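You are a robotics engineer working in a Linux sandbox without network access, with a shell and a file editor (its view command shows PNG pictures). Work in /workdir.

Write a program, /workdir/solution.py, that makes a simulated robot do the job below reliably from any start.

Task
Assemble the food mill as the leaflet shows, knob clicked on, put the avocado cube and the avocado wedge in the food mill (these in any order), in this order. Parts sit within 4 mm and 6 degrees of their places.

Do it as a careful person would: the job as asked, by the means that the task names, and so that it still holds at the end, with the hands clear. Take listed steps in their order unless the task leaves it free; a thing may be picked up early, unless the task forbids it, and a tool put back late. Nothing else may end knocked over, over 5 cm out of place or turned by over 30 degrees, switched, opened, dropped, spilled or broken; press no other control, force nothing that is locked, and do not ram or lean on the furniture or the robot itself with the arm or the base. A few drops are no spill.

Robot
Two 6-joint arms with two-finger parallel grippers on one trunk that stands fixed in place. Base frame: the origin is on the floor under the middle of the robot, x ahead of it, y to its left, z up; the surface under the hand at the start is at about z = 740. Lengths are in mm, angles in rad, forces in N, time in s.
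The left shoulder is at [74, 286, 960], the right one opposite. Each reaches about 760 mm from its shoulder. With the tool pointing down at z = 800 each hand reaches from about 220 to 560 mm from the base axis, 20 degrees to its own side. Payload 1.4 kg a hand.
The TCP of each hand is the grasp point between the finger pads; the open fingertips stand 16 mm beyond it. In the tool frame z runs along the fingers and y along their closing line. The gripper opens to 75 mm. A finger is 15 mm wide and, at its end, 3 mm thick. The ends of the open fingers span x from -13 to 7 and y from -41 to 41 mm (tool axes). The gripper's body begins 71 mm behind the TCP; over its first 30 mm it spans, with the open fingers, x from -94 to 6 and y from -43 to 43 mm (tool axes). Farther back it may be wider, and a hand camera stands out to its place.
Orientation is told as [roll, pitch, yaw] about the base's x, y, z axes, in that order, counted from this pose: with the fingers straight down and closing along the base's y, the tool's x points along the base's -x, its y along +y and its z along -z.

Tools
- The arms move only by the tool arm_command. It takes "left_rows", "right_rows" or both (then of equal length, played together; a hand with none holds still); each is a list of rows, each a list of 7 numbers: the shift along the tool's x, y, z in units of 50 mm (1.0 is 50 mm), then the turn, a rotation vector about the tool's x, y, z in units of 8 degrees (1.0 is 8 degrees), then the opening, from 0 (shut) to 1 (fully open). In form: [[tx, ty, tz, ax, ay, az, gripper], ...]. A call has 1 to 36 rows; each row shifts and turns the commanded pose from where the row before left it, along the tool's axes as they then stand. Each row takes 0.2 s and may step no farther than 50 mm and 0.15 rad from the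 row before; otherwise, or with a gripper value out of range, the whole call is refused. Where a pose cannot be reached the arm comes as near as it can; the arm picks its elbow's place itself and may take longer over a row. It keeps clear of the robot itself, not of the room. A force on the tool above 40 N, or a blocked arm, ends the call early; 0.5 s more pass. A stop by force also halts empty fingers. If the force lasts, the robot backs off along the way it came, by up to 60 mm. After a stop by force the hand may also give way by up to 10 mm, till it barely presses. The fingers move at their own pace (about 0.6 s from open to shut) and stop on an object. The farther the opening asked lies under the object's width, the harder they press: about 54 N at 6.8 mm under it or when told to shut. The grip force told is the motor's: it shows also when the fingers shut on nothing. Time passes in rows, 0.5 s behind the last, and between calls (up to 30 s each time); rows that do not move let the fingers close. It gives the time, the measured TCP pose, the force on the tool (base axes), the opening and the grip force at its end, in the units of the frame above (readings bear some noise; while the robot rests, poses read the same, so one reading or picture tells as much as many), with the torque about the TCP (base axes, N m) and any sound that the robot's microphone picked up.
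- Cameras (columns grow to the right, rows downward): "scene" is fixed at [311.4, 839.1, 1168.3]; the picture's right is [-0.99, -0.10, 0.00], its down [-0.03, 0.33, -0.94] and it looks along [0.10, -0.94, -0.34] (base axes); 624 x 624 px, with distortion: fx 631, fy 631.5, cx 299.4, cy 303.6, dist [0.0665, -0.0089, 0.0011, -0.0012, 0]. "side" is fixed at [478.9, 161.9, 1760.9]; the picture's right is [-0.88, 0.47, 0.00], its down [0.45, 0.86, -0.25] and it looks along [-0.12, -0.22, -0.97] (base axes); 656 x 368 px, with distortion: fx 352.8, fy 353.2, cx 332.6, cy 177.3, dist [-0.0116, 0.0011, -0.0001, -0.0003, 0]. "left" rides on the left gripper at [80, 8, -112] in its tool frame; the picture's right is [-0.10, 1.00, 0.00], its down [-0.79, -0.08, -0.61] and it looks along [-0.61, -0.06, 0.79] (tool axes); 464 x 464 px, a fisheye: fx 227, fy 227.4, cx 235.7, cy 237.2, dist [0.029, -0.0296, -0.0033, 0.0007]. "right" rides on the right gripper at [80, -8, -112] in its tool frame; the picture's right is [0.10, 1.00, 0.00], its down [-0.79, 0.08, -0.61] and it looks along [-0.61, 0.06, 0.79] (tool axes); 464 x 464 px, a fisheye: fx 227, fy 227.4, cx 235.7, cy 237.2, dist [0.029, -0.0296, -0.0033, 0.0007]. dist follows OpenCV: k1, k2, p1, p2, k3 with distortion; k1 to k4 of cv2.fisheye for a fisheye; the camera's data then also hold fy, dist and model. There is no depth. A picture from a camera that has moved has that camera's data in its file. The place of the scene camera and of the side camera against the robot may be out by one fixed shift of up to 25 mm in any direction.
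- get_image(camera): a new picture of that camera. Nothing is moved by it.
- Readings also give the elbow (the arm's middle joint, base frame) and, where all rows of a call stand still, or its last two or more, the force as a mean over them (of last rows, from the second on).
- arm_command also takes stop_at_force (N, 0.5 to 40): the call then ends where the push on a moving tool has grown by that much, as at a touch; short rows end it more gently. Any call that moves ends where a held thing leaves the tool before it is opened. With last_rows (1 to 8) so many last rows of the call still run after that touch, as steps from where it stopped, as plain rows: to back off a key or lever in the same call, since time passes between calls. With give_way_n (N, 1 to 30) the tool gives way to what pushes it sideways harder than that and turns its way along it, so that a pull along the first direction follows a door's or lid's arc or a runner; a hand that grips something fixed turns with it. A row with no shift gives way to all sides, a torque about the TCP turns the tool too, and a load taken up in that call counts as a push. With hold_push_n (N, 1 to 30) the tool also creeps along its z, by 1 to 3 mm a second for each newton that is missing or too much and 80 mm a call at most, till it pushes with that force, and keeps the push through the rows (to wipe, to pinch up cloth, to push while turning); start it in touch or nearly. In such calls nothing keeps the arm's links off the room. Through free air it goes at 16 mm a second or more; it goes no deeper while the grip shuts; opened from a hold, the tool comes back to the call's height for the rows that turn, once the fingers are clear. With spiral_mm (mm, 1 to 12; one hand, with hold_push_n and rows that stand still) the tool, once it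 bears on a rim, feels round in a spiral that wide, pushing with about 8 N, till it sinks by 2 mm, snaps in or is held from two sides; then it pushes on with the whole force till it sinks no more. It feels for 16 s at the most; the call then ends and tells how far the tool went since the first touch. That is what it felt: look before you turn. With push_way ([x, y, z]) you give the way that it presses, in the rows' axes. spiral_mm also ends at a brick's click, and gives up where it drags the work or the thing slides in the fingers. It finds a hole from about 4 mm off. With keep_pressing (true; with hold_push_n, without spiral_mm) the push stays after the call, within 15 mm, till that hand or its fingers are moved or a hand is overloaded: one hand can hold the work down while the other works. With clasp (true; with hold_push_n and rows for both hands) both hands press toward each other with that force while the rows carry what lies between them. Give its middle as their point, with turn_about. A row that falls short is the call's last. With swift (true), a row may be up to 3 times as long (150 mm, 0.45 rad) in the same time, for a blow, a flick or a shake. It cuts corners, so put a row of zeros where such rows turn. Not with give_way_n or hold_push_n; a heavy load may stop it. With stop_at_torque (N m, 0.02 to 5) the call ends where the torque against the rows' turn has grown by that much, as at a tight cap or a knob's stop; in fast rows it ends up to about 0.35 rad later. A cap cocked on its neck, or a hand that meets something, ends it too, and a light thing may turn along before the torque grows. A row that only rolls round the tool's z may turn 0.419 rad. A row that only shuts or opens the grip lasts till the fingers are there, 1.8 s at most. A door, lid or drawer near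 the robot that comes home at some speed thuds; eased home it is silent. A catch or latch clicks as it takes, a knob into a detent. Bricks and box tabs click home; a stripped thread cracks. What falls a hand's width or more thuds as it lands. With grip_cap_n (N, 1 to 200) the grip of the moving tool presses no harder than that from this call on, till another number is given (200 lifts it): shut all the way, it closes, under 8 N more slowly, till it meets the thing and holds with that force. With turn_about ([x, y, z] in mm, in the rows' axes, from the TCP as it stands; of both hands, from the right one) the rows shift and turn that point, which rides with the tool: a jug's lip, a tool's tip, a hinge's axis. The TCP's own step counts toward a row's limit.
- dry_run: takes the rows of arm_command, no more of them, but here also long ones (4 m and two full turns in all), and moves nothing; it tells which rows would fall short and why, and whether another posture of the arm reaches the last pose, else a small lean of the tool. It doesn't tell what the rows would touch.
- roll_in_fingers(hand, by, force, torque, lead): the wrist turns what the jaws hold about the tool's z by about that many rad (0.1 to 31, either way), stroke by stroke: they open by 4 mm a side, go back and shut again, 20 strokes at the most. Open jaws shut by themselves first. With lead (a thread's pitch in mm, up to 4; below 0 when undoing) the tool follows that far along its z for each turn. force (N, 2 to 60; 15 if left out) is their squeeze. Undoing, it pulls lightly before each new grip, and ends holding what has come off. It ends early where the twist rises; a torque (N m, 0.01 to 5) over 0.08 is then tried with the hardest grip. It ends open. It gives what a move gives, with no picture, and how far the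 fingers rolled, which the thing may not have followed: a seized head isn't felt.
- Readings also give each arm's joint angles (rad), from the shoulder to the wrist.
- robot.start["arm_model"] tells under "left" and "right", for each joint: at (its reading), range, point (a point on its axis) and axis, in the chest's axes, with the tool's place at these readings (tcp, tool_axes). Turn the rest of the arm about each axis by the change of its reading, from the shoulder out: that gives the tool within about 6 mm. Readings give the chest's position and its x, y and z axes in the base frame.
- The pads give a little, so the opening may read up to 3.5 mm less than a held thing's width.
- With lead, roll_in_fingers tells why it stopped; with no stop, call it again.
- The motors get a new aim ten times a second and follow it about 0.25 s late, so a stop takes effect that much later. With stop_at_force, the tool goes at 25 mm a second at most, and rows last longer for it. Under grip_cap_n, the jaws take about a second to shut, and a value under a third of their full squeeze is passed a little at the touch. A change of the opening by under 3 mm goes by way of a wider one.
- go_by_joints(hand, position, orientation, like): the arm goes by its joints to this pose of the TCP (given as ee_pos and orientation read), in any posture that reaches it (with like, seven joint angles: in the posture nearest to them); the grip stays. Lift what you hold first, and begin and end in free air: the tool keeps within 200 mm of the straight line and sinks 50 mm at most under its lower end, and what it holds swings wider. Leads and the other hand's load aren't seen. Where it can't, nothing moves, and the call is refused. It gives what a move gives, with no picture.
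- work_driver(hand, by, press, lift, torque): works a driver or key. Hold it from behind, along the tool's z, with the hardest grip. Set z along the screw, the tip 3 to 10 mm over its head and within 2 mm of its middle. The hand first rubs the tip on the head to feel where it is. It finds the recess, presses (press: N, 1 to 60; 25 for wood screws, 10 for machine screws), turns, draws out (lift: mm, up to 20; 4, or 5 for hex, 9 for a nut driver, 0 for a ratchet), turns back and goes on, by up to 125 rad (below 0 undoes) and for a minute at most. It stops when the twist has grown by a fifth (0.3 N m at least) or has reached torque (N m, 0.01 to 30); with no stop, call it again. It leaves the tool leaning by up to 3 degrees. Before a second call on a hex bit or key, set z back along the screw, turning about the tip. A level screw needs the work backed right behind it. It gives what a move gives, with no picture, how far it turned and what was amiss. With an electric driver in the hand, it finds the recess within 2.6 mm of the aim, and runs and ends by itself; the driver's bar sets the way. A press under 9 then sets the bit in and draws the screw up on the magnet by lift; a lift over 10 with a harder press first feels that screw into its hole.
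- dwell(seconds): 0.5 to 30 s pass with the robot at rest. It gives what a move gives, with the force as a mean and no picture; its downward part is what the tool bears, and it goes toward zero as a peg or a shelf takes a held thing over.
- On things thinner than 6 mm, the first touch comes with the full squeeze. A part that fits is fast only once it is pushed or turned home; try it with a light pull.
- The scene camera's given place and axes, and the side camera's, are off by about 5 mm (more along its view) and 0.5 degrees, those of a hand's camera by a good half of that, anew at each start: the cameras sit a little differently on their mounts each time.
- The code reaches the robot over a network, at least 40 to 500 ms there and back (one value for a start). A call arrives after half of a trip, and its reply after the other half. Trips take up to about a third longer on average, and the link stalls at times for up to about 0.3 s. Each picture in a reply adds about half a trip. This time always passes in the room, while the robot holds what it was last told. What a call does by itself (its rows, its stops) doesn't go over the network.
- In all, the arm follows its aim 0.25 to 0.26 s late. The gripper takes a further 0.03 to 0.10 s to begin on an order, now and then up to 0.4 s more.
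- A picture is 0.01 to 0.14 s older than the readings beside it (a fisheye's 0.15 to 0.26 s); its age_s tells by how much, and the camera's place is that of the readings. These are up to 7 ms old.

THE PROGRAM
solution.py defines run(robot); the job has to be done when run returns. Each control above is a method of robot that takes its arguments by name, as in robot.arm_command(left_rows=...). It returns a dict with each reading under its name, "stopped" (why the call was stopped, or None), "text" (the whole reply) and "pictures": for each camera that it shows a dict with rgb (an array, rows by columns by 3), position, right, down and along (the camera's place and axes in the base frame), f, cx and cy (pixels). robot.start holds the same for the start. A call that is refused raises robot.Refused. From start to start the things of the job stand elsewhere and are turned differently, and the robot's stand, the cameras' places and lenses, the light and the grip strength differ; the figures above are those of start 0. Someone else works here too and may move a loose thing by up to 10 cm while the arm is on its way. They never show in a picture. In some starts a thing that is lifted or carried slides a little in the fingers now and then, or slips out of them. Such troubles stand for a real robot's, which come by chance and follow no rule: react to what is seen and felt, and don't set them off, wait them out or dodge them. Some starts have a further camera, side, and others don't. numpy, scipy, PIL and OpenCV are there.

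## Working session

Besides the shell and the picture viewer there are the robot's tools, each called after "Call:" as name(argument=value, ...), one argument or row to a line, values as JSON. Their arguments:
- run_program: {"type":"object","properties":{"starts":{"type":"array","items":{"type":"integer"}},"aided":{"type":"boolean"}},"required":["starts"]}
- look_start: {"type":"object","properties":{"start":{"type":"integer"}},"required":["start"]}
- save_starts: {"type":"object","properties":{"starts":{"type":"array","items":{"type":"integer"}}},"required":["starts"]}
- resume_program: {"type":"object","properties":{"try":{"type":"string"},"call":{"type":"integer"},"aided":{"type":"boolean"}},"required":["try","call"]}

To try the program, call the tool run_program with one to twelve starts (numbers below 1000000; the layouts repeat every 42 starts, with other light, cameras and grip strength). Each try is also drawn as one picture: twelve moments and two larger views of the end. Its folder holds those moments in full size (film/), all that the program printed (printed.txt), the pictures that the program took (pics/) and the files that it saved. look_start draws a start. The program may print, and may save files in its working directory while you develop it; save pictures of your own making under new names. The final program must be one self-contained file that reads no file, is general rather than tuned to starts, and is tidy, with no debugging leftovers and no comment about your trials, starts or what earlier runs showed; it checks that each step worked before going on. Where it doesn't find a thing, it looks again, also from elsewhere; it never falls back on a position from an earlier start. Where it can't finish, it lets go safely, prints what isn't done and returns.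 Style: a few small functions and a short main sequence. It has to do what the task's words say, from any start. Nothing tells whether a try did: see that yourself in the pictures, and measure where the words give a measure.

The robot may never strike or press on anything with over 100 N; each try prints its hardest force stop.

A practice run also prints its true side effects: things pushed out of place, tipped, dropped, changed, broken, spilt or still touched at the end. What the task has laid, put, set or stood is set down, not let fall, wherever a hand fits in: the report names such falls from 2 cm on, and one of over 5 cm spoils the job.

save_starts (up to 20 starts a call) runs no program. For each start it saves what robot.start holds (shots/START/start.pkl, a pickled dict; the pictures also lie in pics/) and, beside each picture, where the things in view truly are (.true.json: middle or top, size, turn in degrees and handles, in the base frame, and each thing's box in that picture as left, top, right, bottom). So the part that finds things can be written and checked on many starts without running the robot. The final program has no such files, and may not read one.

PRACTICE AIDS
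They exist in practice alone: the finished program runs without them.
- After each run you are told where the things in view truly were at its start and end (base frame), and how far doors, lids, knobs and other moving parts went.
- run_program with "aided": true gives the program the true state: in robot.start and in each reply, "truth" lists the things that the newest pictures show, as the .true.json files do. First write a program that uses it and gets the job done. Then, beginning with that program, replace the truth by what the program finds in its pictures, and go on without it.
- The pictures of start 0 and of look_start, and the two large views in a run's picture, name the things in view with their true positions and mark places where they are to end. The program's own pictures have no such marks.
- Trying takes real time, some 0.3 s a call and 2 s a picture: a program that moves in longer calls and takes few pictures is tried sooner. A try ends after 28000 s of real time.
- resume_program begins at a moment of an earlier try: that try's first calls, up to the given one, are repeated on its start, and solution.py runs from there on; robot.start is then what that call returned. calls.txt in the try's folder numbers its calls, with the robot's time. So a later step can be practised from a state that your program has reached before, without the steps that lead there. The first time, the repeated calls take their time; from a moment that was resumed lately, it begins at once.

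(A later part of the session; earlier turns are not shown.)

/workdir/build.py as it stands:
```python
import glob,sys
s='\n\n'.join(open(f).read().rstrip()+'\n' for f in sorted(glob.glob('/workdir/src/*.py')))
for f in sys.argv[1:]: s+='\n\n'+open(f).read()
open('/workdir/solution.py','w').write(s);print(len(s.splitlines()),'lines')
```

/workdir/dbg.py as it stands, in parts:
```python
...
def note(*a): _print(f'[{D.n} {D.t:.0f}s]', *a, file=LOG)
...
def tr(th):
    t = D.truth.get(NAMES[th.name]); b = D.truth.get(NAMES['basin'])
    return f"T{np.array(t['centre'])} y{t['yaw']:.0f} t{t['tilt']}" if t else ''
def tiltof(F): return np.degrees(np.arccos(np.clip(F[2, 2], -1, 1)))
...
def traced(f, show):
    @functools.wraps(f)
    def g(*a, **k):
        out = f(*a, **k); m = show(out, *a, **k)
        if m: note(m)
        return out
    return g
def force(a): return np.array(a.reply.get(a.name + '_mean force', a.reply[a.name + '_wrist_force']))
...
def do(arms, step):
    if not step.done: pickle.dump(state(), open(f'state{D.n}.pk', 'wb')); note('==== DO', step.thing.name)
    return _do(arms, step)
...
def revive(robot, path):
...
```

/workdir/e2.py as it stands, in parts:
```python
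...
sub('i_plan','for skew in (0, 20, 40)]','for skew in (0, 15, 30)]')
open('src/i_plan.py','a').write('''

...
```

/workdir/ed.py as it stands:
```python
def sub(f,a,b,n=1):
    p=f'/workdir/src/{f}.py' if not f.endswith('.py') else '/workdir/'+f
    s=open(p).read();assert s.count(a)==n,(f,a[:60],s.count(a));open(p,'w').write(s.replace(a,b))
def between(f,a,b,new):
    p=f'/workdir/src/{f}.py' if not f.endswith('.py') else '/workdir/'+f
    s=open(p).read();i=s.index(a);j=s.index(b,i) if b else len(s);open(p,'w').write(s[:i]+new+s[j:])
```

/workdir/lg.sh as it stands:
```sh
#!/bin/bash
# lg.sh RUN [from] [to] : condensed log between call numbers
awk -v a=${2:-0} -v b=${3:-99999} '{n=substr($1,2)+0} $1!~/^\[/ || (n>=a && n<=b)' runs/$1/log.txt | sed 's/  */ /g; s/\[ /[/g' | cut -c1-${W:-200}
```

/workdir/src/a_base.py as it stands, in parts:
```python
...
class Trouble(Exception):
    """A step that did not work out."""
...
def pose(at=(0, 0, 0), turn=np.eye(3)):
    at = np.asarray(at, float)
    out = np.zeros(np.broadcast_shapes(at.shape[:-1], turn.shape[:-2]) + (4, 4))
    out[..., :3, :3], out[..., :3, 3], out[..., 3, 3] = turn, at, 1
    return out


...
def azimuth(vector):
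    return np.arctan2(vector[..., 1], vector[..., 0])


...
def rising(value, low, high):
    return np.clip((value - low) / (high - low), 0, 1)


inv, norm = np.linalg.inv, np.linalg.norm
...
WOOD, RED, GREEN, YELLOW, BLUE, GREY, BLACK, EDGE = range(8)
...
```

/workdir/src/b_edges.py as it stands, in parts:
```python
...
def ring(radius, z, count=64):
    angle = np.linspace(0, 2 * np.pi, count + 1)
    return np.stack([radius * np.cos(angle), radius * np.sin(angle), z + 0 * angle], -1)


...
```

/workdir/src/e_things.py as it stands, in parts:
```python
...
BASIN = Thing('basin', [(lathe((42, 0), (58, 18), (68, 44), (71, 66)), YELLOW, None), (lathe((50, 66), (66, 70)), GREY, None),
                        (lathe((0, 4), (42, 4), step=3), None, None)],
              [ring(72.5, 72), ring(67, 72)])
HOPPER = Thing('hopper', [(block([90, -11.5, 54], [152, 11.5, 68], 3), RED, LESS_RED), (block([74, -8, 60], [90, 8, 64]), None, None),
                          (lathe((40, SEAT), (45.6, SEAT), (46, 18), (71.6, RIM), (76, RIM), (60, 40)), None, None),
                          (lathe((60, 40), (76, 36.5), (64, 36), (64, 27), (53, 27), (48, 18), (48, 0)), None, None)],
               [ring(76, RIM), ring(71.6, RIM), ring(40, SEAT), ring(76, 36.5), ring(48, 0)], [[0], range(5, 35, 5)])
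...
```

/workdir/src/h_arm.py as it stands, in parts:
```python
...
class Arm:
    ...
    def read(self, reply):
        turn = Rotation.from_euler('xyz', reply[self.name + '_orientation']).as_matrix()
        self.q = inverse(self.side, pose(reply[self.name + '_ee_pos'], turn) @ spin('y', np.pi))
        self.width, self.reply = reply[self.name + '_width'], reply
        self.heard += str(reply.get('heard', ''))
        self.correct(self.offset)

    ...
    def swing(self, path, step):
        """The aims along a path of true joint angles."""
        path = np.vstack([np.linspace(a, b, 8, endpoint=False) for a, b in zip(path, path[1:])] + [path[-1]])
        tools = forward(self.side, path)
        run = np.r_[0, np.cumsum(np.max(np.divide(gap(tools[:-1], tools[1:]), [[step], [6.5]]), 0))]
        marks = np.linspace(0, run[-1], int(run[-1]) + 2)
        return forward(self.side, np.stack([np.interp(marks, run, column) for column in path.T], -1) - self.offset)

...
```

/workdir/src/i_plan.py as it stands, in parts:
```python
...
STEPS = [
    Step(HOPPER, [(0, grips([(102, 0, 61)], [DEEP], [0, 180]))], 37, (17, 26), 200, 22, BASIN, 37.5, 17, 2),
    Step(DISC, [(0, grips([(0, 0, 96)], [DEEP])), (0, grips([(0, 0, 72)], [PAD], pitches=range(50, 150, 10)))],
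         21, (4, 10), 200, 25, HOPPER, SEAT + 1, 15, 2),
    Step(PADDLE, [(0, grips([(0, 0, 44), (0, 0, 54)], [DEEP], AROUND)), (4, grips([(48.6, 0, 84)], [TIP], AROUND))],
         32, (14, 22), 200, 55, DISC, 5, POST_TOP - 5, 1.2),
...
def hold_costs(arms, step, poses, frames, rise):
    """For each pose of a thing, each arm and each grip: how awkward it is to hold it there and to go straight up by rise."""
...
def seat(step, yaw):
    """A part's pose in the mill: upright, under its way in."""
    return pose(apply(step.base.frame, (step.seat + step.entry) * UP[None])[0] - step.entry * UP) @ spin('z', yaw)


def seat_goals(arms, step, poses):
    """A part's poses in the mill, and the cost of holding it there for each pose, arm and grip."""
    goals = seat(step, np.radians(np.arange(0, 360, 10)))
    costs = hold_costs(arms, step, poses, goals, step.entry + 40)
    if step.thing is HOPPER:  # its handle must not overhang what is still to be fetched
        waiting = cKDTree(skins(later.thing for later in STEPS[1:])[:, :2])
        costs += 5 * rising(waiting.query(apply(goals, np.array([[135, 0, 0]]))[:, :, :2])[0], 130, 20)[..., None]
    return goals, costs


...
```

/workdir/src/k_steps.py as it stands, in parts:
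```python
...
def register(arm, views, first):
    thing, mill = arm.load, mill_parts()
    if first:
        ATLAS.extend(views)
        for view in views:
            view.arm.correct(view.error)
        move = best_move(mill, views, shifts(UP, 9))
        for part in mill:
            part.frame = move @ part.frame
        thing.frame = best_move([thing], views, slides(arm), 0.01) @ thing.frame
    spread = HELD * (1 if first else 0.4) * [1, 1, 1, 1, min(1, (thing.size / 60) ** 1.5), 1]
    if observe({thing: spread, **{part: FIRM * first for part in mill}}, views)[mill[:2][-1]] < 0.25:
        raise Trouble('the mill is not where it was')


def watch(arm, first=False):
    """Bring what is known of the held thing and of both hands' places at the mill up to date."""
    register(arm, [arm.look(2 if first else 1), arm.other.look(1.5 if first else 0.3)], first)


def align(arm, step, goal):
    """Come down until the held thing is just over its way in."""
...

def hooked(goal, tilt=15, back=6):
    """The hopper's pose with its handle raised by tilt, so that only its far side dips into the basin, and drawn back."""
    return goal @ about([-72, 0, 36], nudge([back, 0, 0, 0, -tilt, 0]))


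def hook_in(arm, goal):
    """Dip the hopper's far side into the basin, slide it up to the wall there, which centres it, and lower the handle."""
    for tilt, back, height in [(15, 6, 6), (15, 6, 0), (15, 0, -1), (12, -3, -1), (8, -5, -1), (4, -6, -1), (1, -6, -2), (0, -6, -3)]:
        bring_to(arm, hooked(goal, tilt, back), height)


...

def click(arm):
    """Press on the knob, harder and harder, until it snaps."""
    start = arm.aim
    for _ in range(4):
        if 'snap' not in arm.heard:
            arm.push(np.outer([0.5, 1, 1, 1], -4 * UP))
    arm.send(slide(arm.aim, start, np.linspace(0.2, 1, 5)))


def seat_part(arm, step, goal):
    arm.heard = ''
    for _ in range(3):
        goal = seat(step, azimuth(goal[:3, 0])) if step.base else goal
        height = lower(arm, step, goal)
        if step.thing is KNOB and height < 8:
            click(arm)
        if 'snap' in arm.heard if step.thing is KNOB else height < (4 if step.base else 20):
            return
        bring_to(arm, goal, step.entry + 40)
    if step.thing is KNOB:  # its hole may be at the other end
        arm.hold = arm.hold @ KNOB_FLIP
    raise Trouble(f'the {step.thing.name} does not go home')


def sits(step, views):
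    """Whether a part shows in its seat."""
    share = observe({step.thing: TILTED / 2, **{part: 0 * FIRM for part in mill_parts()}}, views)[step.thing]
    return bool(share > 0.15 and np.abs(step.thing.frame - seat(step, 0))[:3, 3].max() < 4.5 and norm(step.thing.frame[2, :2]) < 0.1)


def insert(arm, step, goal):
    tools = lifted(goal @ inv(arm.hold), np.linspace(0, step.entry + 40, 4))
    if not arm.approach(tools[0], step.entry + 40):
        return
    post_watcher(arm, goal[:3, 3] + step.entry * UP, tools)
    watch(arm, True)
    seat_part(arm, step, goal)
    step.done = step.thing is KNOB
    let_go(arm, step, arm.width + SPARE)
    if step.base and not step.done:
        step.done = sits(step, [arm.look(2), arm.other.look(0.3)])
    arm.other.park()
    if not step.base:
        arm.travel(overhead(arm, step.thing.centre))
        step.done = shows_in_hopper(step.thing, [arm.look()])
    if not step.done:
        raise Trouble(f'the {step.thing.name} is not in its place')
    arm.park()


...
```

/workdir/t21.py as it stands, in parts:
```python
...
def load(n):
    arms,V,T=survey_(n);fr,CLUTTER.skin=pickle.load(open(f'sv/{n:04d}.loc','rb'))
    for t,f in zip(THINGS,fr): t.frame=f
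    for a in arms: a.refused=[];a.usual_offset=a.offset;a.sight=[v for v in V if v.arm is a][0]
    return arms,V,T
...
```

Call:
resume_program(
  try="022_start5",
  call=44,
  aided=true,
)

```text
start 5: the program ran to its end; ended at 319 s after 133 calls; force stops 0; side effects: mill hopper is still touched; picture: runs/026_start5/film.png
truly, at the start (base frame, mm): yellow pudding basin middle [378.0, 117.0, 776.0], turned -103.0 degrees; mill hopper middle [390.0, 335.0, 774.0], turned -91.0 degrees; sieve disc middle [544.0, -16.0, 793.0], turned -89.0 degrees; crank paddle middle [415.0, -53.0, 800.0], turned 5.0 degrees; coil spring middle [533.0, 114.0, 750.0], turned 29.0 degrees; lock knob middle [279.0, -192.0, 752.0], turned -165.0 degrees; avocado cube middle [240.0, -136.0, 756.0], turned -10.0 degrees; food mill top [390.0, 373.0, 765.0], turned 179.0 degrees; avocado wedge middle [298.0, -140.0, 756.0], turned 2.0 degrees; blue tasting dish middle [269.0, -138.0, 744.0], turned -4.0 degrees; oak peg board middle [407.0, -82.0, 757.0], turned -85.0 degrees; condensed milk tin middle [297.0, -275.0, 773.0], turned -90.0 degrees; sprinkles jar middle [382.0, -275.0, 777.0], turned -90.0 degrees; chocolate tub middle [507.0, -197.0, 767.0], turned -90.0 degrees; vanilla bottle middle [460.0, -283.0, 781.0], turned -90.0 degrees; wafer box middle [540.0, -283.0, 780.0], turned -90.0 degrees
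truly, at the end (base frame, mm): yellow pudding basin middle [371.0, 96.0, 776.0], turned -109.0 degrees; mill hopper middle [378.0, 132.0, 876.0], turned 70.0 degrees; sieve disc middle [544.0, -16.0, 793.0], turned -89.0 degrees; crank paddle middle [415.0, -53.0, 800.0], turned 5.0 degrees; coil spring middle [533.0, 114.0, 750.0], turned 29.0 degrees; lock knob middle [279.0, -192.0, 752.0], turned -165.0 degrees; avocado cube middle [240.0, -136.0, 756.0], turned -10.0 degrees; food mill top [367.0, 99.0, 858.0], turned -20.0 degrees; avocado wedge middle [298.0, -140.0, 756.0], turned 2.0 degrees; oak peg board middle [407.0, -82.0, 757.0], turned -85.0 degrees; blue tasting dish middle [269.0, -138.0, 744.0], turned -4.0 degrees; food mill leaflet middle [735.0, 42.0, 873.0], turned -97.0 degrees; chocolate tub middle [507.0, -197.0, 767.0], turned -90.0 degrees
truly, parts that move: brown carton left bottom flap turns from 90 (shut) to 0 (open) degrees: 0 at the start, 0 to 0 on the way, 0 at the end; brown carton front bottom flap turns from 90 (shut) to 0 (open) degrees: 0 at the start, 0 to 0 on the way, 0 at the end; brown carton left wall turns from 90 (shut) to 0 (open) degrees: 2 at the start, 2 to 2 on the way, 2 at the end
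irst else 1), arm.other.look(1.5 if first else 0.3)], first)
    ~~~~~~~~^^^^^^^^^^^^^^^^^^^^^^^^^^^^^^^^^^^^^^^^^^^^^^^^^^^^^^^^^^^^^^^^^^^^^^^^^^^^^^^^^^
  File "solution.py", line 1437, in register
    raise Trouble('the mill is not where it was')
<run_path>.Trouble: the mill is not where it was
```

```bash
cd /workdir && ./lg.sh 026_start5 | grep -E 'OFFSET|hook|LOWER|RESULT| o[0-9]+ |best_move' | sed -n '7,200p' | cut -c1-175
```

```text
[64 149s] best_move basin [1.5 3. 0. ] 0deg
[64 149s] best_move hopper [-0.4 -1.1 1.8] 0deg
[64 149s] o4 hopper moved [0.1 2.2 -1.1] drift [-0.4 1.8 0.7] [3. 0. -2.3] tilt2.5 rel[-0.1 6.4 87. ] hop0.75(866)/0.66(758) bas0.00(0)/0.72(333) T[392. 159. 861.] y70 t2
[64 149s] OFFSET [4. 0. 0.] T[378. 117. 776.] y-103 t0
[68 157s] o5 hopper moved [-1.1 0.7 -0.7] drift [-1. 0.7 -0.6] [0.1 -0.1 -0.1] tilt15.0 rel[7.4 11.9 90.1] hop0.79(860)/0.77(765) bas0.00(0)/0.71(318) T[397. 157. 871.] y71 t1
[72 161s] o6 hopper moved [-0.3 0.1 0.3] drift [-0.3 -0. 0.4] [0.1 -0. -0.1] tilt15.2 rel[9.6 11.6 80.7] hop0.80(861)/0.77(768) bas0.00(0)/0.69(305) T[398. 157. 862.] y71 t15
[73 164s] hook 6 [2.3 0. 6.7] t15.1 F[1.3 0. -1.2]
[74 166s] hook 0 [-0.2 -0.3 0.2] t15.1 F[0.6 0.2 0.1]
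[75 167s] hook -1 [-1.1 -0.9 -0.5] t14.6 F[0.5 0. -0.7]
[76 169s] hook -1 [0.7 0.2 0.4] t12.4 F[-1.3 0.8 0.4]
[77 170s] hook -1 [2.4 0.3 1.2] t7.9 F[-1.8 1.9 0.6]
[78 172s] hook -1 [2.4 0.3 2.6] t4.0 F[-1.6 3.1 2.6]
[79 174s] hook -2 [-1.2 -0.5 1.5] t0.8 F[-2.4 4. 3.8]
[80 175s] hook -3 [1. 0.1 -0.6] t0.4 F[-0.8 4.2 4.1]
[82 175s] best_move basin [1.5 0. 0. ] 0deg
[82 175s] best_move hopper [-0.1 -0.3 0.9] 1deg
[82 175s] o7 hopper moved [-2.6 1.5 0.7] drift [-2.3 1.6 0.2] [0.1 0.8 -1.7] tilt1.8 rel[-2. -4.9 39.7] hop0.75(864)/0.78(699) bas0.00(0)/0.74(112) T[395. 150. 812.] y71 t2
[82 175s] LOWER 2.3
[82 175s] RESULT [-2. -4.9 39.7] T[382. 116. 776.] y-108 t0 T[395. 150. 812.] y71 t2
[84 183s] OFFSET [1.2 3.8 0. ] T[382. 116. 776.] y-108 t0
[88 187s] o8 hopper moved [0.1 -1.1 -0.9] drift [0.1 -1.1 -0.7] [-0. 0.9 0.1] tilt15.0 rel[5.5 14.4 90. ] hop0.79(861)/0.78(754) bas0.00(0)/0.67(312) T[398. 158. 872.] y71 t15
[92 191s] o9 hopper moved [-0.4 -0.3 0.2] drift [-0.5 -0.3 0.3] [0. 0.4 0. ] tilt15.2 rel[5.8 14.7 80.2] hop0.81(864)/0.75(769) bas0.00(0)/0.61(294) T[398. 158. 862.] y71 t15
[93 195s] hook 6 [1.9 0.2 6.4] t15.0 F[-0.5 -0.3 -1.1]
[94 196s] hook 0 [-0.6 0.5 -1.1] t15.0 F[0.3 -0.1 -0.2]
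[95 197s] hook -1 [3.1 0.4 -1.9] t15.0 F[2.4 0.9 -0.5]
[96 199s] hook -1 [6.5 0. -0.4] t13.5 F[1.1 2.5 2.3]
[97 201s] hook -1 [4.2 0.3 -1.3] t8.6 F[-1.3 4. 2.5]
[98 202s] hook -1 [-7.2 -0.1 -0.8] t2.9 F[-1.3 1.1 -0.8]
[99 204s] hook -2 [-6. 0.7 -1.5] t0.3 F[-1.2 -0.9 -1.4]
[100 205s] hook -3 [-4.6 0. -0.7] t0.3 F[-2.9 -1.7 -1.2]
[102 205s] best_move basin [-6. -7.5 0. ] 0deg
[102 205s] best_move hopper [-0. 0. 0.] 0deg
[102 205s] o10 hopper moved [-1.8 2.9 0.6] drift [-1.7 2.8 0.5] [0.2 1. -1. ] tilt0.3 rel[2.4 1. 37.3] hop0.75(863)/0.73(671) bas0.00(0)/0.41(228) T[393. 146. 810.] y70 t0
[102 205s] LOWER -0.1
[102 205s] RESULT [2.4 1. 37.3] T[381. 108. 776.] y-108 t0 T[393. 146. 810.] y70 t0
[104 213s] OFFSET [-3.2 2.4 0. ] T[381. 109. 776.] y-109 t0
[108 217s] o11 hopper moved [-0.5 0.3 -1.9] drift [-0.5 0.3 -1.7] [-1. -0.2 -1. ] tilt14.8 rel[-0.1 13.6 89.9] hop0.81(846)/0.77(796) bas0.00(0)/0.46(278) T[387. 150. 873.] y7
[112 221s] o12 hopper moved [-0.4 0.5 0.1] drift [-0.4 0.4 0.2] [-0.2 0.1 -0.2] tilt15.1 rel[0.5 14.4 77.9] hop0.81(863)/0.74(808) bas0.00(0)/0.42(258) T[388. 150. 862.] y71 t
[113 224s] hook 6 [2.4 -1.2 7.3] t15.2 F[-0.1 0.3 -0.6]
[114 226s] hook 0 [-0. 0.8 -1.5] t15.1 F[0.8 -0.2 -1. ]
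[115 227s] hook -1 [0.3 0. -1.3] t15.0 F[-1.9 1.1 -2. ]
[116 229s] hook -1 [2.3 -3.4 -1.7] t12.8 F[-0. -0.3 -0.8]
[117 230s] hook -1 [3. -4.2 -1.7] t8.8 F[-0.4 0. -0.6]
[118 232s] hook -1 [3.2 -3.2 -0.6] t4.7 F[1.8 -0.4 -0.9]
[119 234s] hook -2 [2. -2.4 -2.1] t1.0 F[-0.5 0.9 -0.5]
[120 235s] hook -3 [2.2 -2.5 -1.2] t0.6 F[0.8 1.1 0.8]
[122 235s] best_move basin [-3. 0. 0.] 0deg
[122 235s] best_move hopper [-0. 0. 0.] 0deg
[122 235s] o13 hopper moved [-1.2 2.2 1. ] drift [-1.1 2. 0.9] [0.7 0. -0. ] tilt0.9 rel[4.3 -1.2 37.9] hop0.75(861)/0.73(677) bas0.00(0)/0.35(196) T[391. 144. 811.] y71 t1
[122 235s] LOWER 0.4
[122 235s] RESULT [4.3 -1.2 37.9] T[381. 108. 776.] y-109 t0 T[391. 144. 811.] y71 t1
[124 243s] OFFSET [-3.2 -2.4 0. ] T[380. 108. 776.] y-109 t0
[128 246s] o14 hopper moved [-2.4 -1.1 -1. ] drift [-2.3 -1.1 -0.8] [-0.1 0.1 -0.4] tilt14.8 rel[-2.1 6.2 92.4] hop0.79(835)/0.78(821) bas0.00(0)/0.45(260) T[382. 142. 875.] y
[132 251s] o15 hopper moved [-1.2 -0.9 0. ] drift [-1.3 -1. 0.1] [-0. 0.1 -0.2] tilt15.2 rel[-1.5 8.4 78.4] hop0.80(852)/0.75(832) bas0.00(0)/0.43(233) T[383. 143. 861.] y70 t
[137 257s] o16 hopper moved [0.5 0.9 -0.2] drift [0.5 0.9 -0.1] [-0.1 -0.1 -0. ] tilt15.0 rel[0.8 10. 91. ] hop0.80(837)/0.79(807) bas0.00(0)/0.45(263) T[385. 146. 874.] y71 t
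[141 262s] o17 hopper moved [0.2 0.3 0.1] drift [0.2 0.3 0.1] [-0. 0. -0.] tilt15.0 rel[0.5 9.2 78. ] hop0.79(853)/0.78(816) bas0.00(0)/0.39(241) T[385. 145. 861.] y70 t15
[142 265s] hook 6 [2.3 -0.7 7. ] t15.0 F[0.4 0. -0.8]
[143 266s] hook 0 [0.7 -0.8 -0.1] t15.0 F[1.4 -0.4 -0.2]
[144 268s] hook -1 [3.1 -4.2 -1.7] t15.0 F[1.5 1.3 -0.8]
[145 269s] hook -1 [5.5 -5.4 -1. ] t13.5 F[0.1 1.4 0.3]
[146 271s] hook -1 [5.4 -4.7 -2. ] t8.9 F[0.4 3. 1.6]
[147 273s] hook -1 [-3.3 0.3 -1.1] t3.9 F[0.3 1. -0.3]
[148 274s] hook -2 [-3. 0.7 -1.7] t0.8 F[0.3 0.6 -0.6]
[149 276s] hook -3 [-2.6 0.5 -0.6] t0.4 F[1.6 0.1 0.9]
[151 276s] best_move basin [-7.5 -7.5 0. ] 0deg
[151 276s] best_move hopper [-0. -0. -0.] 0deg
[151 276s] o18 hopper moved [0.3 0.5 1.1] drift [0.4 0.4 1. ] [0.3 -1.2 -0.4] tilt0.4 rel[3.7 -3.9 37.1] hop0.74(862)/0.71(684) bas0.00(0)/0.44(155) T[384. 135. 811.] y70 t1
[151 276s] LOWER -0.4
[151 276s] RESULT [3.7 -3.9 37.1] T[373. 100. 776.] y-110 t0 T[384. 135. 811.] y70 t1
[153 284s] OFFSET [1.2 -3.8 0. ] T[373. 100. 776.] y-110 t0
[157 288s] o19 hopper moved [-2.7 -0.6 -1.2] drift [-2.6 -0.6 -1.1] [-0.1 0.2 -0.3] tilt14.9 rel[1.6 6.2 90.3] hop0.77(826)/0.78(835) bas0.00(0)/0.40(202) T[378. 136. 873.] y7
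[161 292s] o20 hopper moved [-0.8 -0.6 0.2] drift [-0.9 -0.7 0.2] [-0.1 0.2 -0.2] tilt15.2 rel[4. 8. 79.3] hop0.79(835)/0.78(836) bas0.00(0)/0.45(185) T[381. 137. 862.] y70 t1
[162 296s] hook 6 [3.2 -0.4 4.6] t15.3 F[-0.2 -0.2 -1.2]
[163 297s] hook 0 [1.1 2. -1.2] t15.0 F[-0.9 -0.2 -1.6]
[164 299s] hook -1 [1.1 0.5 -2. ] t15.0 F[3. 0.1 -1.2]
[165 300s] hook -1 [3.5 -3. -1.1] t13.3 F[0.9 -0.2 -0.8]
[166 302s] hook -1 [3.8 -1.8 -1.4] t8.8 F[0.8 0.9 -0.7]
[167 303s] hook -1 [3.9 -0.4 -1.7] t4.4 F[-0.9 1.9 0.4]
[168 305s] hook -2 [3.1 -1.1 -1.3] t1.5 F[0.2 2.7 1.2]
[169 306s] hook -3 [-0.2 -0.4 -0.9] t0.1 F[-1. 2.6 1.2]
[171 306s] best_move basin [-1.5 -6. 0. ] 0deg
[171 306s] best_move hopper [0. -0. 0.] 0deg
[171 306s] o21 hopper moved [0.8 0.4 0.5] drift [0.8 0.2 0.6] [-0.2 -0.6 0. ] tilt0.1 rel[3.9 -1.6 37. ] hop0.74(861)/0.72(672) bas0.00(0)/0.33(142) T[383. 131. 810.] y71 t0
[171 306s] LOWER -0.6
[171 306s] RESULT [3.9 -1.6 37. ] T[371. 97. 776.] y-109 t0 T[383. 131. 810.] y71 t0
[177 318s] o22 hopper moved [-2.5 -1.6 -0.5] drift [-2.4 -1.6 -0.4] [0.1 0.1 -0.3] tilt14.8 rel[3.2 8.1 92.9] hop0.77(825)/0.75(835) bas0.00(0)/0.15(191) T[378. 132. 876.] y70
 align(arm, step, hooked(goal) if step.thing is HOPPER else goal)
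```

```bash
cd /workdir && cat > e5.py <<'E'
from ed import *
f='src/k_steps.py'
between(f,'    for tilt, back, height in','def click','''    for tilt, back, height in [(15, 6, 6), (15, 6, 0), (12, 0, -1), (7, -2, -1), (2, -2.5, -1), (0, -2.5, -3)]:
        bring_to(arm, hooked(goal, tilt, back), height)
    if (HOPPER.frame - goal)[2, 3] < 2.5:  # the basin may have given way
        BASIN.frame = pose([*HOPPER.frame[:2, 3], BASIN.frame[2, 3]])


def lower(arm, step, goal):
    """Come down until the held thing is at its goal or bears on something; gives its height over the goal."""
    align(arm, step, hooked(goal) if step.thing is HOPPER else goal)
    if step.thing is HOPPER:
        hook_in(arm, goal)
    else:
        for height in np.linspace(step.entry + 4, -2, int(step.entry / 12) + 4)[1:]:
            if bring_to(arm, goal, height) > 5:
                break
    watch(arm)
    return (step.thing.frame - goal)[2, 3]


''')
sub(f,'''        goal = seat(step, azimuth(goal[:3, 0])) if step.base else goal
        height =''','''        watch(arm, True)
        goal = seat(step, azimuth(goal[:3, 0])) if step.base else goal
        height =''')
sub(f,'''    watch(arm, True)
    seat_part''','''    seat_part''')
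sub(f,"[mill[:2][-1]] < 0.25:","[mill[:2][-1]] < 0.25 * first:")
sub(f,"norm(step.thing.frame[2, :2]) < 0.1)","norm(step.thing.frame[2, :2]) * step.thing.size < 5)")
sub('src/i_plan.py',"BASIN, 37.5, 17, 2)","BASIN, 37.5, 12, 3)")
sub('src/i_plan.py','''        costs += 5 * rising(''','''        costs += hold_costs(arms, step, poses, hooked(goals), 25) / 2 + 5 * rising(''')
s=open(f).read();i=s.index('def hooked');j=s.index('def hook_in');h=s[i:j];open(f,'w').write(s[:i]+s[j:])
sub('src/i_plan.py','def seat_goals',h+'def seat_goals')
E
python3 e5.py; cat > r1.py <<'E'
_sp = seat_part
def seat_part(arm, step, goal):
    for k in range(5):
        watch(arm, True)
        goal = seat(step, azimuth(goal[:3, 0]))
        g = pose(ring(4, 0, 5)[k]) @ goal
        note('OFFSET', (g - goal)[:3, 3], tr(BASIN))
        lower(arm, step, g); note('RESULT', step.thing.frame[:3, 3] - BASIN.frame[:3, 3], tr(BASIN), tr(HOPPER))
        bring_to(arm, goal, step.entry + 5); bring_to(arm, goal, step.entry + 40)
    _sp(arm, step, goal)
def resumed(robot):
    arms = revive(robot, '022_start5/state44.pk')
    do(arms, STEPS[0])
bring_to = traced(bring_to, lambda o, a, g, h: f'   hook {h} {inv(g)[:3, :3] @ (a.load.frame - g)[:3, 3]} t{tiltof(a.load.frame):.1f} F{force(a)}' if h < 1 else '')
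E
python3 build.py dbg.py r1.py
```

```text
1708 lines
```

Call:
resume_program(
  try="022_start5",
  call=44,
  aided=true,
)

```text
start 5: the program ran to its end; ended at 340 s after 145 calls; force stops 0; side effects: none; picture: runs/027_start5/film.png
truly, at the start (base frame, mm): yellow pudding basin middle [378.0, 117.0, 776.0], turned -103.0 degrees; mill hopper middle [390.0, 335.0, 774.0], turned -91.0 degrees; sieve disc middle [544.0, -16.0, 793.0], turned -89.0 degrees; crank paddle middle [415.0, -53.0, 800.0], turned 5.0 degrees; coil spring middle [533.0, 114.0, 750.0], turned 29.0 degrees; lock knob middle [279.0, -192.0, 752.0], turned -165.0 degrees; avocado cube middle [240.0, -136.0, 756.0], turned -10.0 degrees; food mill top [390.0, 373.0, 765.0], turned 179.0 degrees; avocado wedge middle [298.0, -140.0, 756.0], turned 2.0 degrees; blue tasting dish middle [269.0, -138.0, 744.0], turned -4.0 degrees; oak peg board middle [407.0, -82.0, 757.0], turned -85.0 degrees; condensed milk tin middle [297.0, -275.0, 773.0], turned -90.0 degrees; sprinkles jar middle [382.0, -275.0, 777.0], turned -90.0 degrees; chocolate tub middle [507.0, -197.0, 767.0], turned -90.0 degrees; vanilla bottle middle [460.0, -283.0, 781.0], turned -90.0 degrees; wafer box middle [540.0, -283.0, 780.0], turned -90.0 degrees
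truly, at the end (base frame, mm): yellow pudding basin middle [380.0, 113.0, 776.0], turned -106.0 degrees; mill hopper middle [392.0, 148.0, 810.0], turned 71.0 degrees; sieve disc middle [544.0, -16.0, 793.0], turned -89.0 degrees; crank paddle middle [415.0, -53.0, 800.0], turned 5.0 degrees; coil spring middle [533.0, 114.0, 750.0], turned 29.0 degrees; lock knob middle [279.0, -192.0, 752.0], turned -165.0 degrees; avocado cube middle [240.0, -136.0, 756.0], turned -10.0 degrees; food mill top [379.0, 112.0, 802.0], turned -19.0 degrees; avocado wedge middle [298.0, -140.0, 756.0], turned 2.0 degrees; brown carton left bottom flap middle [310.0, -415.0, 748.0], turned to 0.0 degrees (shut 90.0, open 0.0); condensed milk tin middle [297.0, -275.0, 773.0], turned -90.0 degrees; brown carton front bottom flap middle [306.0, -440.0, 742.0], turned to 0.0 degrees (shut 90.0, open 0.0); sprinkles jar middle [382.0, -275.0, 777.0], turned -90.0 degrees; brown carton left wall middle [400.0, -415.0, 748.0], turned to 2.0 degrees (shut 90.0, open 0.0); brown carton middle [400.0, -440.0, 742.0], turned -90.0 degrees; vanilla bottle middle [460.0, -283.0, 781.0], turned -90.0 degrees
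truly, parts that move: brown carton left bottom flap turns from 90 (shut) to 0 (open) degrees: 0 at the start, 0 to 0 on the way, 0 at the end; brown carton front bottom flap turns from 90 (shut) to 0 (open) degrees: 0 at the start, 0 to 0 on the way, 0 at the end; brown carton left wall turns from 90 (shut) to 0 (open) degrees: 2 at the start, 2 to 2 on the way, 2 at the end
```

```bash
cd /workdir && ./lg.sh 027_start5 | grep -E 'OFFSET|hook|LOWER|RESULT|SITS|GOAL|best_move bas|Trouble' | cut -c1-150
```

```text
[58 132s] GOAL mill [382.8 111.7 776.7] h70 p-20 q[0. 0.6 1.7 1. 1.2 1.2] 0.5
[64 149s] best_move basin [1.5 3. 0. ] 0deg
[64 149s] OFFSET [4. 0. 0.] T[378. 117. 776.] y-103 t0
[74 166s] hook 0 [-0.4 0.1 0.4] t14.9 F[2.1 -0. -0.6]
[75 168s] hook -1 [-0.1 0.4 -0.4] t12.0 F[0. 0.1 -0.4]
[76 169s] hook -1 [1.4 0.8 0.7] t7.2 F[0.2 0.8 0.5]
[77 171s] hook -1 [-1.2 4.4 -1. ] t2.0 F[-3. 1.6 0.5]
[78 172s] hook -3 [-0. 4.1 -1.1] t0.3 F[-5. 1.2 1.6]
[80 172s] LOWER 0.9
[80 172s] RESULT [-0.9 0.2 38.4] T[379. 117. 776.] y-104 t0 T[392. 152. 810.] y70 t0
[84 178s] best_move basin [1.5 0. 0. ] 0deg
[84 178s] OFFSET [1.2 3.8 0. ] T[379. 117. 776.] y-104 t0
[94 195s] hook 0 [0.2 0.6 0.3] t14.9 F[1.1 0.4 -1.4]
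[95 197s] hook -1 [5.5 0.3 -0.3] t13.1 F[-0.6 1.8 1. ]
[96 198s] hook -1 [4.9 0.6 -1.4] t7.7 F[-1.2 3. 2. ]
[97 200s] hook -1 [-6.7 0.9 -2.1] t1.1 F[-1.4 1.4 -0.2]
[98 202s] hook -3 [-3.9 0.1 -1.3] t0.1 F[-3.4 -0.6 0.7]
[100 202s] LOWER 0.9
[100 202s] RESULT [-0.8 -1.4 38.4] T[378. 114. 776.] y-104 t0 T[391. 149. 810.] y70 t0
[104 207s] best_move basin [0. 0. 0.] 0deg
[104 207s] OFFSET [-3.2 2.4 0. ] T[378. 114. 776.] y-104 t0
[114 224s] hook 0 [0.2 0.1 0.4] t15.1 F[1.1 0. -1.1]
[115 226s] hook -1 [0.6 -1.2 -0.5] t12.3 F[0.7 -0.5 -0.8]
[116 227s] hook -1 [0.5 -2.1 -1.4] t7.2 F[-0.8 -0. -0.8]
[117 229s] hook -1 [1.1 -2. -0.7] t2.4 F[-0.2 -0.1 -0.7]
[118 230s] hook -3 [0.2 -1.1 -0.4] t0.4 F[-0.5 -0.1 0.6]
[120 230s] LOWER 1.1
[120 230s] RESULT [0.4 0.2 38.6] T[378. 114. 776.] y-104 t0 T[390. 150. 811.] y71 t1
[124 236s] best_move basin [1.5 0. 0. ] 0deg
[124 236s] OFFSET [-3.2 -2.4 0. ] T[378. 114. 776.] y-104 t0
[134 252s] hook 0 [0.4 1.2 -0.4] t15.0 F[-0.9 -0.2 -0.9]
[135 254s] hook -1 [2.2 -1.1 -1.2] t12.6 F[0.2 -0.3 -0.8]
[136 256s] hook -1 [3. -1.4 -1.4] t7.7 F[-0.1 0.7 0.1]
[137 257s] hook -1 [2.4 -0.6 -1. ] t2.3 F[-0.2 2.1 0.9]
[138 259s] hook -3 [2.2 -0.4 -0.6] t0.1 F[1.1 2.7 1.5]
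[140 259s] LOWER 0.5
[140 259s] RESULT [0.9 1.8 38. ] T[378. 114. 776.] y-104 t0 T[390. 150. 811.] y71 t0
[144 265s] best_move basin [3. 3. 0.] 0deg
[144 265s] OFFSET [1.2 -3.8 0. ] T[378. 114. 776.] y-104 t0
[154 282s] hook 0 [0.2 -0.9 0.8] t15.1 F[0.2 0.1 -1.7]
[155 283s] hook -1 [2. 0. -0.8] t12.7 F[-1.9 0.7 -0.3]
[156 285s] hook -1 [2.8 1.1 0.1] t6.9 F[-1.1 1.5 0.8]
[157 286s] hook -1 [2.1 1.6 -1.3] t2.4 F[-0.5 3. 1.1]
[158 288s] hook -3 [1.2 1.1 -1.4] t0.1 F[-4. 2.7 2.1]
[160 288s] LOWER 0.0
[160 288s] RESULT [0.5 2. 37.5] T[380. 113. 776.] y-106 t0 T[392. 148. 810.] y71 t0
[164 294s] best_move basin [1.5 3. 0. ] 0deg
[174 310s] hook 0 [-0.1 -0.3 -0.2] t15.0 F[0.6 -0. -0.2]
[175 312s] hook -1 [1.2 0.5 -0.5] t12.5 F[0.1 -0.3 -0.9]
[176 313s] hook -1 [1.2 0.4 -1.5] t7.3 F[0.3 0.2 0.4]
[177 315s] hook -1 [0.2 0.9 -1.2] t1.9 F[-2.7 0.4 -0.7]
[178 316s] hook -3 [0.4 1. -1.1] t0.1 F[-0. 0.7 0.9]
[180 316s] LOWER 0.4
[185 324s] SITS True [0.4 0.7 0.3]
```

```bash
cd /workdir && cat > e5.py <<'E'
from ed import *
sub('src/h_arm.py','''        """The aims along a path of true joint angles."""
''','''        """The aims along a path of true joint angles."""
        if np.isnan(path).any():
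            raise Trouble(f'the {self.name} arm does not reach that far')
''')
E
python3 e5.py; python3 build.py dbg.py; cat > sm.sh <<'E'
#!/bin/bash
# sm.sh RUN... : short summary
for r in "$@"; do for d in runs/${r}*; do echo "## $d"; W=${W:-130} ./lg.sh $(basename $d) | grep -E 'GRIP|GOAL rest|SITS|LOWER|GREEN|PRINT|TEXT|STOP|DRY|Error|NONE' | sed -E 's/ q\[[^]]*\]//; s/ [0-9]+s\]/]/' | awk '/GRIP|PRINT/{printf "\n"} {printf "%s ", $0}' ; echo; done; done
E
chmod +x sm.sh
```

```text
1694 lines
```

Call:
run_program(
  starts=[23,27,5,0],
  aided=true,
)

```text
start 23: the program ran to its end; ended at 821 s after 394 calls; force stops 0; side effects: none; picture: runs/028_start23/film.png
truly, at the start (base frame, mm): yellow pudding basin middle [393.0, -75.0, 776.0], turned -174.0 degrees; mill hopper middle [454.0, 169.0, 774.0], turned 112.0 degrees; sieve disc middle [636.0, -215.0, 793.0], turned -104.0 degrees; crank paddle middle [588.0, -50.0, 767.0], turned 30.0 degrees; coil spring middle [684.0, -78.0, 747.0], turned 47.0 degrees; lock knob middle [656.0, -124.0, 749.0], turned -93.0 degrees; avocado cube middle [381.0, -263.0, 756.0], turned -86.0 degrees; food mill top [468.0, 134.0, 765.0], turned 22.0 degrees; avocado wedge middle [391.0, -320.0, 756.0], turned -74.0 degrees; blue tasting dish middle [386.0, -291.0, 744.0], turned -80.0 degrees; condensed milk tin middle [397.0, -475.0, 773.0], turned -90.0 degrees; can lid middle [530.0, 520.0, 752.0], turned -90.0 degrees; oak peg board middle [500.0, -272.0, 757.0], turned -90.0 degrees; sprinkles jar middle [482.0, -475.0, 777.0], turned -90.0 degrees; churn bridge middle [605.0, 433.0, 759.0], turned 0.0 degrees; bridge rest middle [605.0, 433.0, 747.0], turned 0.0 degrees
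truly, at the end (base frame, mm): yellow pudding basin middle [330.0, -226.0, 776.0], turned -164.0 degrees; mill hopper middle [310.0, -193.0, 810.0], turned 122.0 degrees; sieve disc middle [331.0, -224.0, 833.0], turned -55.0 degrees; crank paddle middle [335.0, -231.0, 834.0], turned -56.0 degrees; coil spring middle [330.0, -225.0, 865.0], turned -55.0 degrees; lock knob middle [331.0, -224.0, 885.0], turned -58.0 degrees; avocado cube middle [378.0, -302.0, 756.0], turned -76.0 degrees; food mill top [330.0, -225.0, 802.0], turned 32.0 degrees; avocado wedge middle [398.0, -357.0, 756.0], turned -64.0 degrees; condensed milk tin middle [397.0, -475.0, 773.0], turned -90.0 degrees; blue tasting dish middle [388.0, -330.0, 744.0], turned -70.0 degrees; sprinkles jar middle [482.0, -475.0, 777.0], turned -90.0 degrees; oak peg board middle [500.0, -272.0, 757.0], turned -90.0 degrees; vanilla bottle middle [560.0, -483.0, 781.0], turned -90.0 degrees; brown carton left bottom flap middle [410.0, -615.0, 748.0], turned to 0.0 degrees (shut 90.0, open 0.0); brown carton front bottom flap middle [406.0, -640.0, 742.0], turned to 0.0 degrees (shut 90.0, open 0.0)
truly, parts that move: brown carton left bottom flap turns from 90 (shut) to 0 (open) degrees: 0 at the start, 0 to 0 on the way, 0 at the end; brown carton front bottom flap turns from 90 (shut) to 0 (open) degrees: 0 at the start, 0 to 0 on the way, 0 at the end
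Trouble: the mill is not where it was.
Trouble: the mill is not where it was.
Trouble: the avocado wedge is not where it was.
Not done: avocado wedge, avocado cube

start 27: the program ran to its end; ended at 705 s after 263 calls; force stops 0; side effects: mill presser on the floor; picture: runs/028_start27/film.png
truly, at the start (base frame, mm): yellow pudding basin middle [544.0, -27.0, 776.0], turned -81.0 degrees; mill hopper middle [391.0, 190.0, 774.0], turned 95.0 degrees; sieve disc middle [634.0, -220.0, 793.0], turned -87.0 degrees; crank paddle middle [316.0, -230.0, 767.0], turned 132.0 degrees; coil spring middle [403.0, -18.0, 750.0], turned 60.0 degrees; lock knob middle [396.0, -279.0, 749.0], turned -27.0 degrees; avocado cube middle [340.0, -146.0, 756.0], turned 54.0 degrees; food mill top [395.0, 153.0, 765.0], turned 5.0 degrees; avocado wedge middle [368.0, -96.0, 756.0], turned 66.0 degrees; blue tasting dish middle [354.0, -121.0, 744.0], turned 60.0 degrees; oak peg board middle [487.0, -235.0, 757.0], turned -94.0 degrees; condensed milk tin middle [397.0, -425.0, 773.0], turned -90.0 degrees; sprinkles jar middle [482.0, -425.0, 777.0], turned -90.0 degrees; chocolate tub middle [607.0, -347.0, 767.0], turned -90.0 degrees; vanilla bottle middle [560.0, -433.0, 781.0], turned -90.0 degrees
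truly, at the end (base frame, mm): yellow pudding basin middle [544.0, -27.0, 776.0], turned -81.0 degrees; mill hopper middle [525.0, 6.0, 810.0], turned 119.0 degrees; sieve disc middle [544.0, -27.0, 833.0], turned -76.0 degrees; crank paddle middle [223.0, -130.0, 48.0], turned 48.0 degrees; coil spring middle [403.0, -18.0, 750.0], turned 60.0 degrees; lock knob middle [396.0, -279.0, 749.0], turned -27.0 degrees; avocado cube middle [340.0, -146.0, 756.0], turned 54.0 degrees; food mill top [544.0, -28.0, 802.0], turned 29.0 degrees; avocado wedge middle [368.0, -96.0, 756.0], turned 66.0 degrees; condensed milk tin middle [397.0, -425.0, 773.0], turned -90.0 degrees; sprinkles jar middle [482.0, -425.0, 777.0], turned -90.0 degrees; brown carton left bottom flap middle [410.0, -565.0, 748.0], turned to 0.0 degrees (shut 90.0, open 0.0); brown carton front bottom flap middle [406.0, -590.0, 742.0], turned to 0.0 degrees (shut 90.0, open 0.0); vanilla bottle middle [560.0, -433.0, 781.0], turned -90.0 degrees; oak peg board middle [487.0, -235.0, 757.0], turned -94.0 degrees; brown carton left wall middle [500.0, -565.0, 748.0], turned to 2.0 degrees (shut 90.0, open 0.0)
truly, parts that move: brown carton left bottom flap turns from 90 (shut) to 0 (open) degrees: 0 at the start, 0 to 0 on the way, 0 at the end; brown carton front bottom flap turns from 90 (shut) to 0 (open) degrees: 0 at the start, 0 to 0 on the way, 0 at the end; brown carton left wall turns from 90 (shut) to 0 (open) degrees: 2 at the start, 2 to 2 on the way, 2 at the end
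Trouble: the paddle is not where it was.
Trouble: the paddle is not where it was.
Trouble: the paddle is not where it was.
Not done: paddle, spring, knob, avocado wedge, avocado cube

start 5: the program ran to its end; ended at 808 s after 380 calls; force stops 0; side effects: none; picture: runs/028_start5/film.png
truly, at the start (base frame, mm): yellow pudding basin middle [378.0, 117.0, 776.0], turned -103.0 degrees; mill hopper middle [390.0, 335.0, 774.0], turned -91.0 degrees; sieve disc middle [544.0, -16.0, 793.0], turned -89.0 degrees; crank paddle middle [415.0, -53.0, 800.0], turned 5.0 degrees; coil spring middle [533.0, 114.0, 750.0], turned 29.0 degrees; lock knob middle [279.0, -192.0, 752.0], turned -165.0 degrees; avocado cube middle [240.0, -136.0, 756.0], turned -10.0 degrees; food mill top [390.0, 373.0, 765.0], turned 179.0 degrees; avocado wedge middle [298.0, -140.0, 756.0], turned 2.0 degrees; blue tasting dish middle [269.0, -138.0, 744.0], turned -4.0 degrees; oak peg board middle [407.0, -82.0, 757.0], turned -85.0 degrees; condensed milk tin middle [297.0, -275.0, 773.0], turned -90.0 degrees; sprinkles jar middle [382.0, -275.0, 777.0], turned -90.0 degrees; chocolate tub middle [507.0, -197.0, 767.0], turned -90.0 degrees; vanilla bottle middle [460.0, -283.0, 781.0], turned -90.0 degrees; wafer box middle [540.0, -283.0, 780.0], turned -90.0 degrees
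truly, at the end (base frame, mm): yellow pudding basin middle [378.0, 117.0, 776.0], turned -103.0 degrees; mill hopper middle [390.0, 153.0, 810.0], turned 71.0 degrees; sieve disc middle [378.0, 118.0, 833.0], turned -72.0 degrees; crank paddle middle [386.0, 120.0, 834.0], turned 12.0 degrees; coil spring middle [378.0, 118.0, 865.0], turned 109.0 degrees; lock knob middle [378.0, 118.0, 885.0], turned -31.0 degrees; avocado cube middle [368.0, 147.0, 800.0], turned 22.0 degrees; food mill top [378.0, 117.0, 802.0], turned -19.0 degrees; avocado wedge middle [352.0, 111.0, 809.0], turned 60.0 degrees; brown carton left bottom flap middle [310.0, -415.0, 748.0], turned to 0.0 degrees (shut 90.0, open 0.0); condensed milk tin middle [297.0, -275.0, 773.0], turned -90.0 degrees; brown carton front bottom flap middle [306.0, -440.0, 742.0], turned to 0.0 degrees (shut 90.0, open 0.0); sprinkles jar middle [382.0, -275.0, 777.0], turned -90.0 degrees; brown carton left wall middle [400.0, -415.0, 748.0], turned to 2.0 degrees (shut 90.0, open 0.0); brown carton middle [400.0, -440.0, 742.0], turned -90.0 degrees; vanilla bottle middle [460.0, -283.0, 781.0], turned -90.0 degrees
truly, parts that move: brown carton left bottom flap turns from 90 (shut) to 0 (open) degrees: 0 at the start, 0 to 0 on the way, 0 at the end; brown carton front bottom flap turns from 90 (shut) to 0 (open) degrees: 0 at the start, 0 to 0 on the way, 0 at the end; brown carton left wall turns from 90 (shut) to 0 (open) degrees: 2 at the start, 2 to 2 on the way, 2 at the end; brown carton left top flap turns from 90 (shut) to 0 (open) degrees: 0 at the start, 0 to 0 on the way, 0 at the end; brown carton front top flap turns from 90 (shut) to 0 (open) degrees: 0 at the start, 0 to 0 on the way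, 0 at the end
The mill is assembled and both pieces of avocado are in it.

start 0: the program ran to its end; ended at 1181 s after 573 calls; force stops 0; side effects: none; picture: runs/028_start0/film.png
truly, at the start (base frame, mm): yellow pudding basin middle [426.0, 0.0, 776.0], turned -91.0 degrees; mill hopper middle [434.0, 218.0, 774.0], turned 78.0 degrees; sieve disc middle [549.0, -183.0, 793.0], turned 20.0 degrees; crank paddle middle [407.0, -229.0, 773.0], turned 118.0 degrees; coil spring middle [194.0, -115.0, 750.0], turned -92.0 degrees; lock knob middle [312.0, 49.0, 749.0], turned 48.0 degrees; avocado cube middle [266.0, -282.0, 756.0], turned 87.0 degrees; food mill top [426.0, 181.0, 765.0], turned -12.0 degrees; avocado wedge middle [264.0, -224.0, 756.0], turned 99.0 degrees; blue tasting dish middle [265.0, -253.0, 744.0], turned 93.0 degrees; oak peg board middle [400.0, -172.0, 757.0], turned -90.0 degrees; condensed milk tin middle [297.0, -375.0, 773.0], turned -90.0 degrees; sprinkles jar middle [382.0, -375.0, 777.0], turned -90.0 degrees; chocolate tub middle [507.0, -297.0, 767.0], turned -90.0 degrees; vanilla bottle middle [460.0, -383.0, 781.0], turned -90.0 degrees; wafer box middle [540.0, -383.0, 780.0], turned -90.0 degrees
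truly, at the end (base frame, mm): yellow pudding basin middle [427.0, 0.0, 776.0], turned -91.0 degrees; mill hopper middle [464.0, -2.0, 810.0], turned 0.0 degrees; sieve disc middle [427.0, -1.0, 833.0], turned 43.0 degrees; crank paddle middle [435.0, 4.0, 834.0], turned 33.0 degrees; coil spring middle [428.0, 0.0, 865.0], turned 75.0 degrees; lock knob middle [427.0, -1.0, 885.0], turned 46.0 degrees; avocado cube middle [408.0, -26.0, 808.0], turned 147.0 degrees; food mill top [426.0, -1.0, 802.0], turned -90.0 degrees; avocado wedge middle [423.0, 31.0, 795.0], turned -163.0 degrees; condensed milk tin middle [297.0, -375.0, 773.0], turned -90.0 degrees; sprinkles jar middle [382.0, -375.0, 777.0], turned -90.0 degrees; brown carton left bottom flap middle [310.0, -515.0, 748.0], turned to 0.0 degrees (shut 90.0, open 0.0); vanilla bottle middle [460.0, -383.0, 781.0], turned -90.0 degrees; blue tasting dish middle [265.0, -253.0, 744.0], turned 93.0 degrees; brown carton front bottom flap middle [306.0, -540.0, 742.0], turned to 0.0 degrees (shut 90.0, open 0.0); brown carton left wall middle [400.0, -515.0, 748.0], turned to 2.0 degrees (shut 90.0, open 0.0)
truly, parts that move: brown carton left bottom flap turns from 90 (shut) to 0 (open) degrees: 0 at the start, 0 to 0 on the way, 0 at the end; brown carton front bottom flap turns from 90 (shut) to 0 (open) degrees: 0 at the start, 0 to 0 on the way, 0 at the end; brown carton left wall turns from 90 (shut) to 0 (open) degrees: 2 at the start, 2 to 2 on the way, 2 at the end; brown carton left top flap turns from 90 (shut) to 0 (open) degrees: 0 at the start, 0 to 0 on the way, 0 at the end; brown carton front top flap turns from 90 (shut) to 0 (open) degrees: 0 at the start, 0 to 0 on the way, 0 at the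 end
Trouble: the avocado cube is not in its place.
Trouble: the avocado cube is not in its place.
Trouble: the avocado cube is not where it was.
Not done: avocado cube
```

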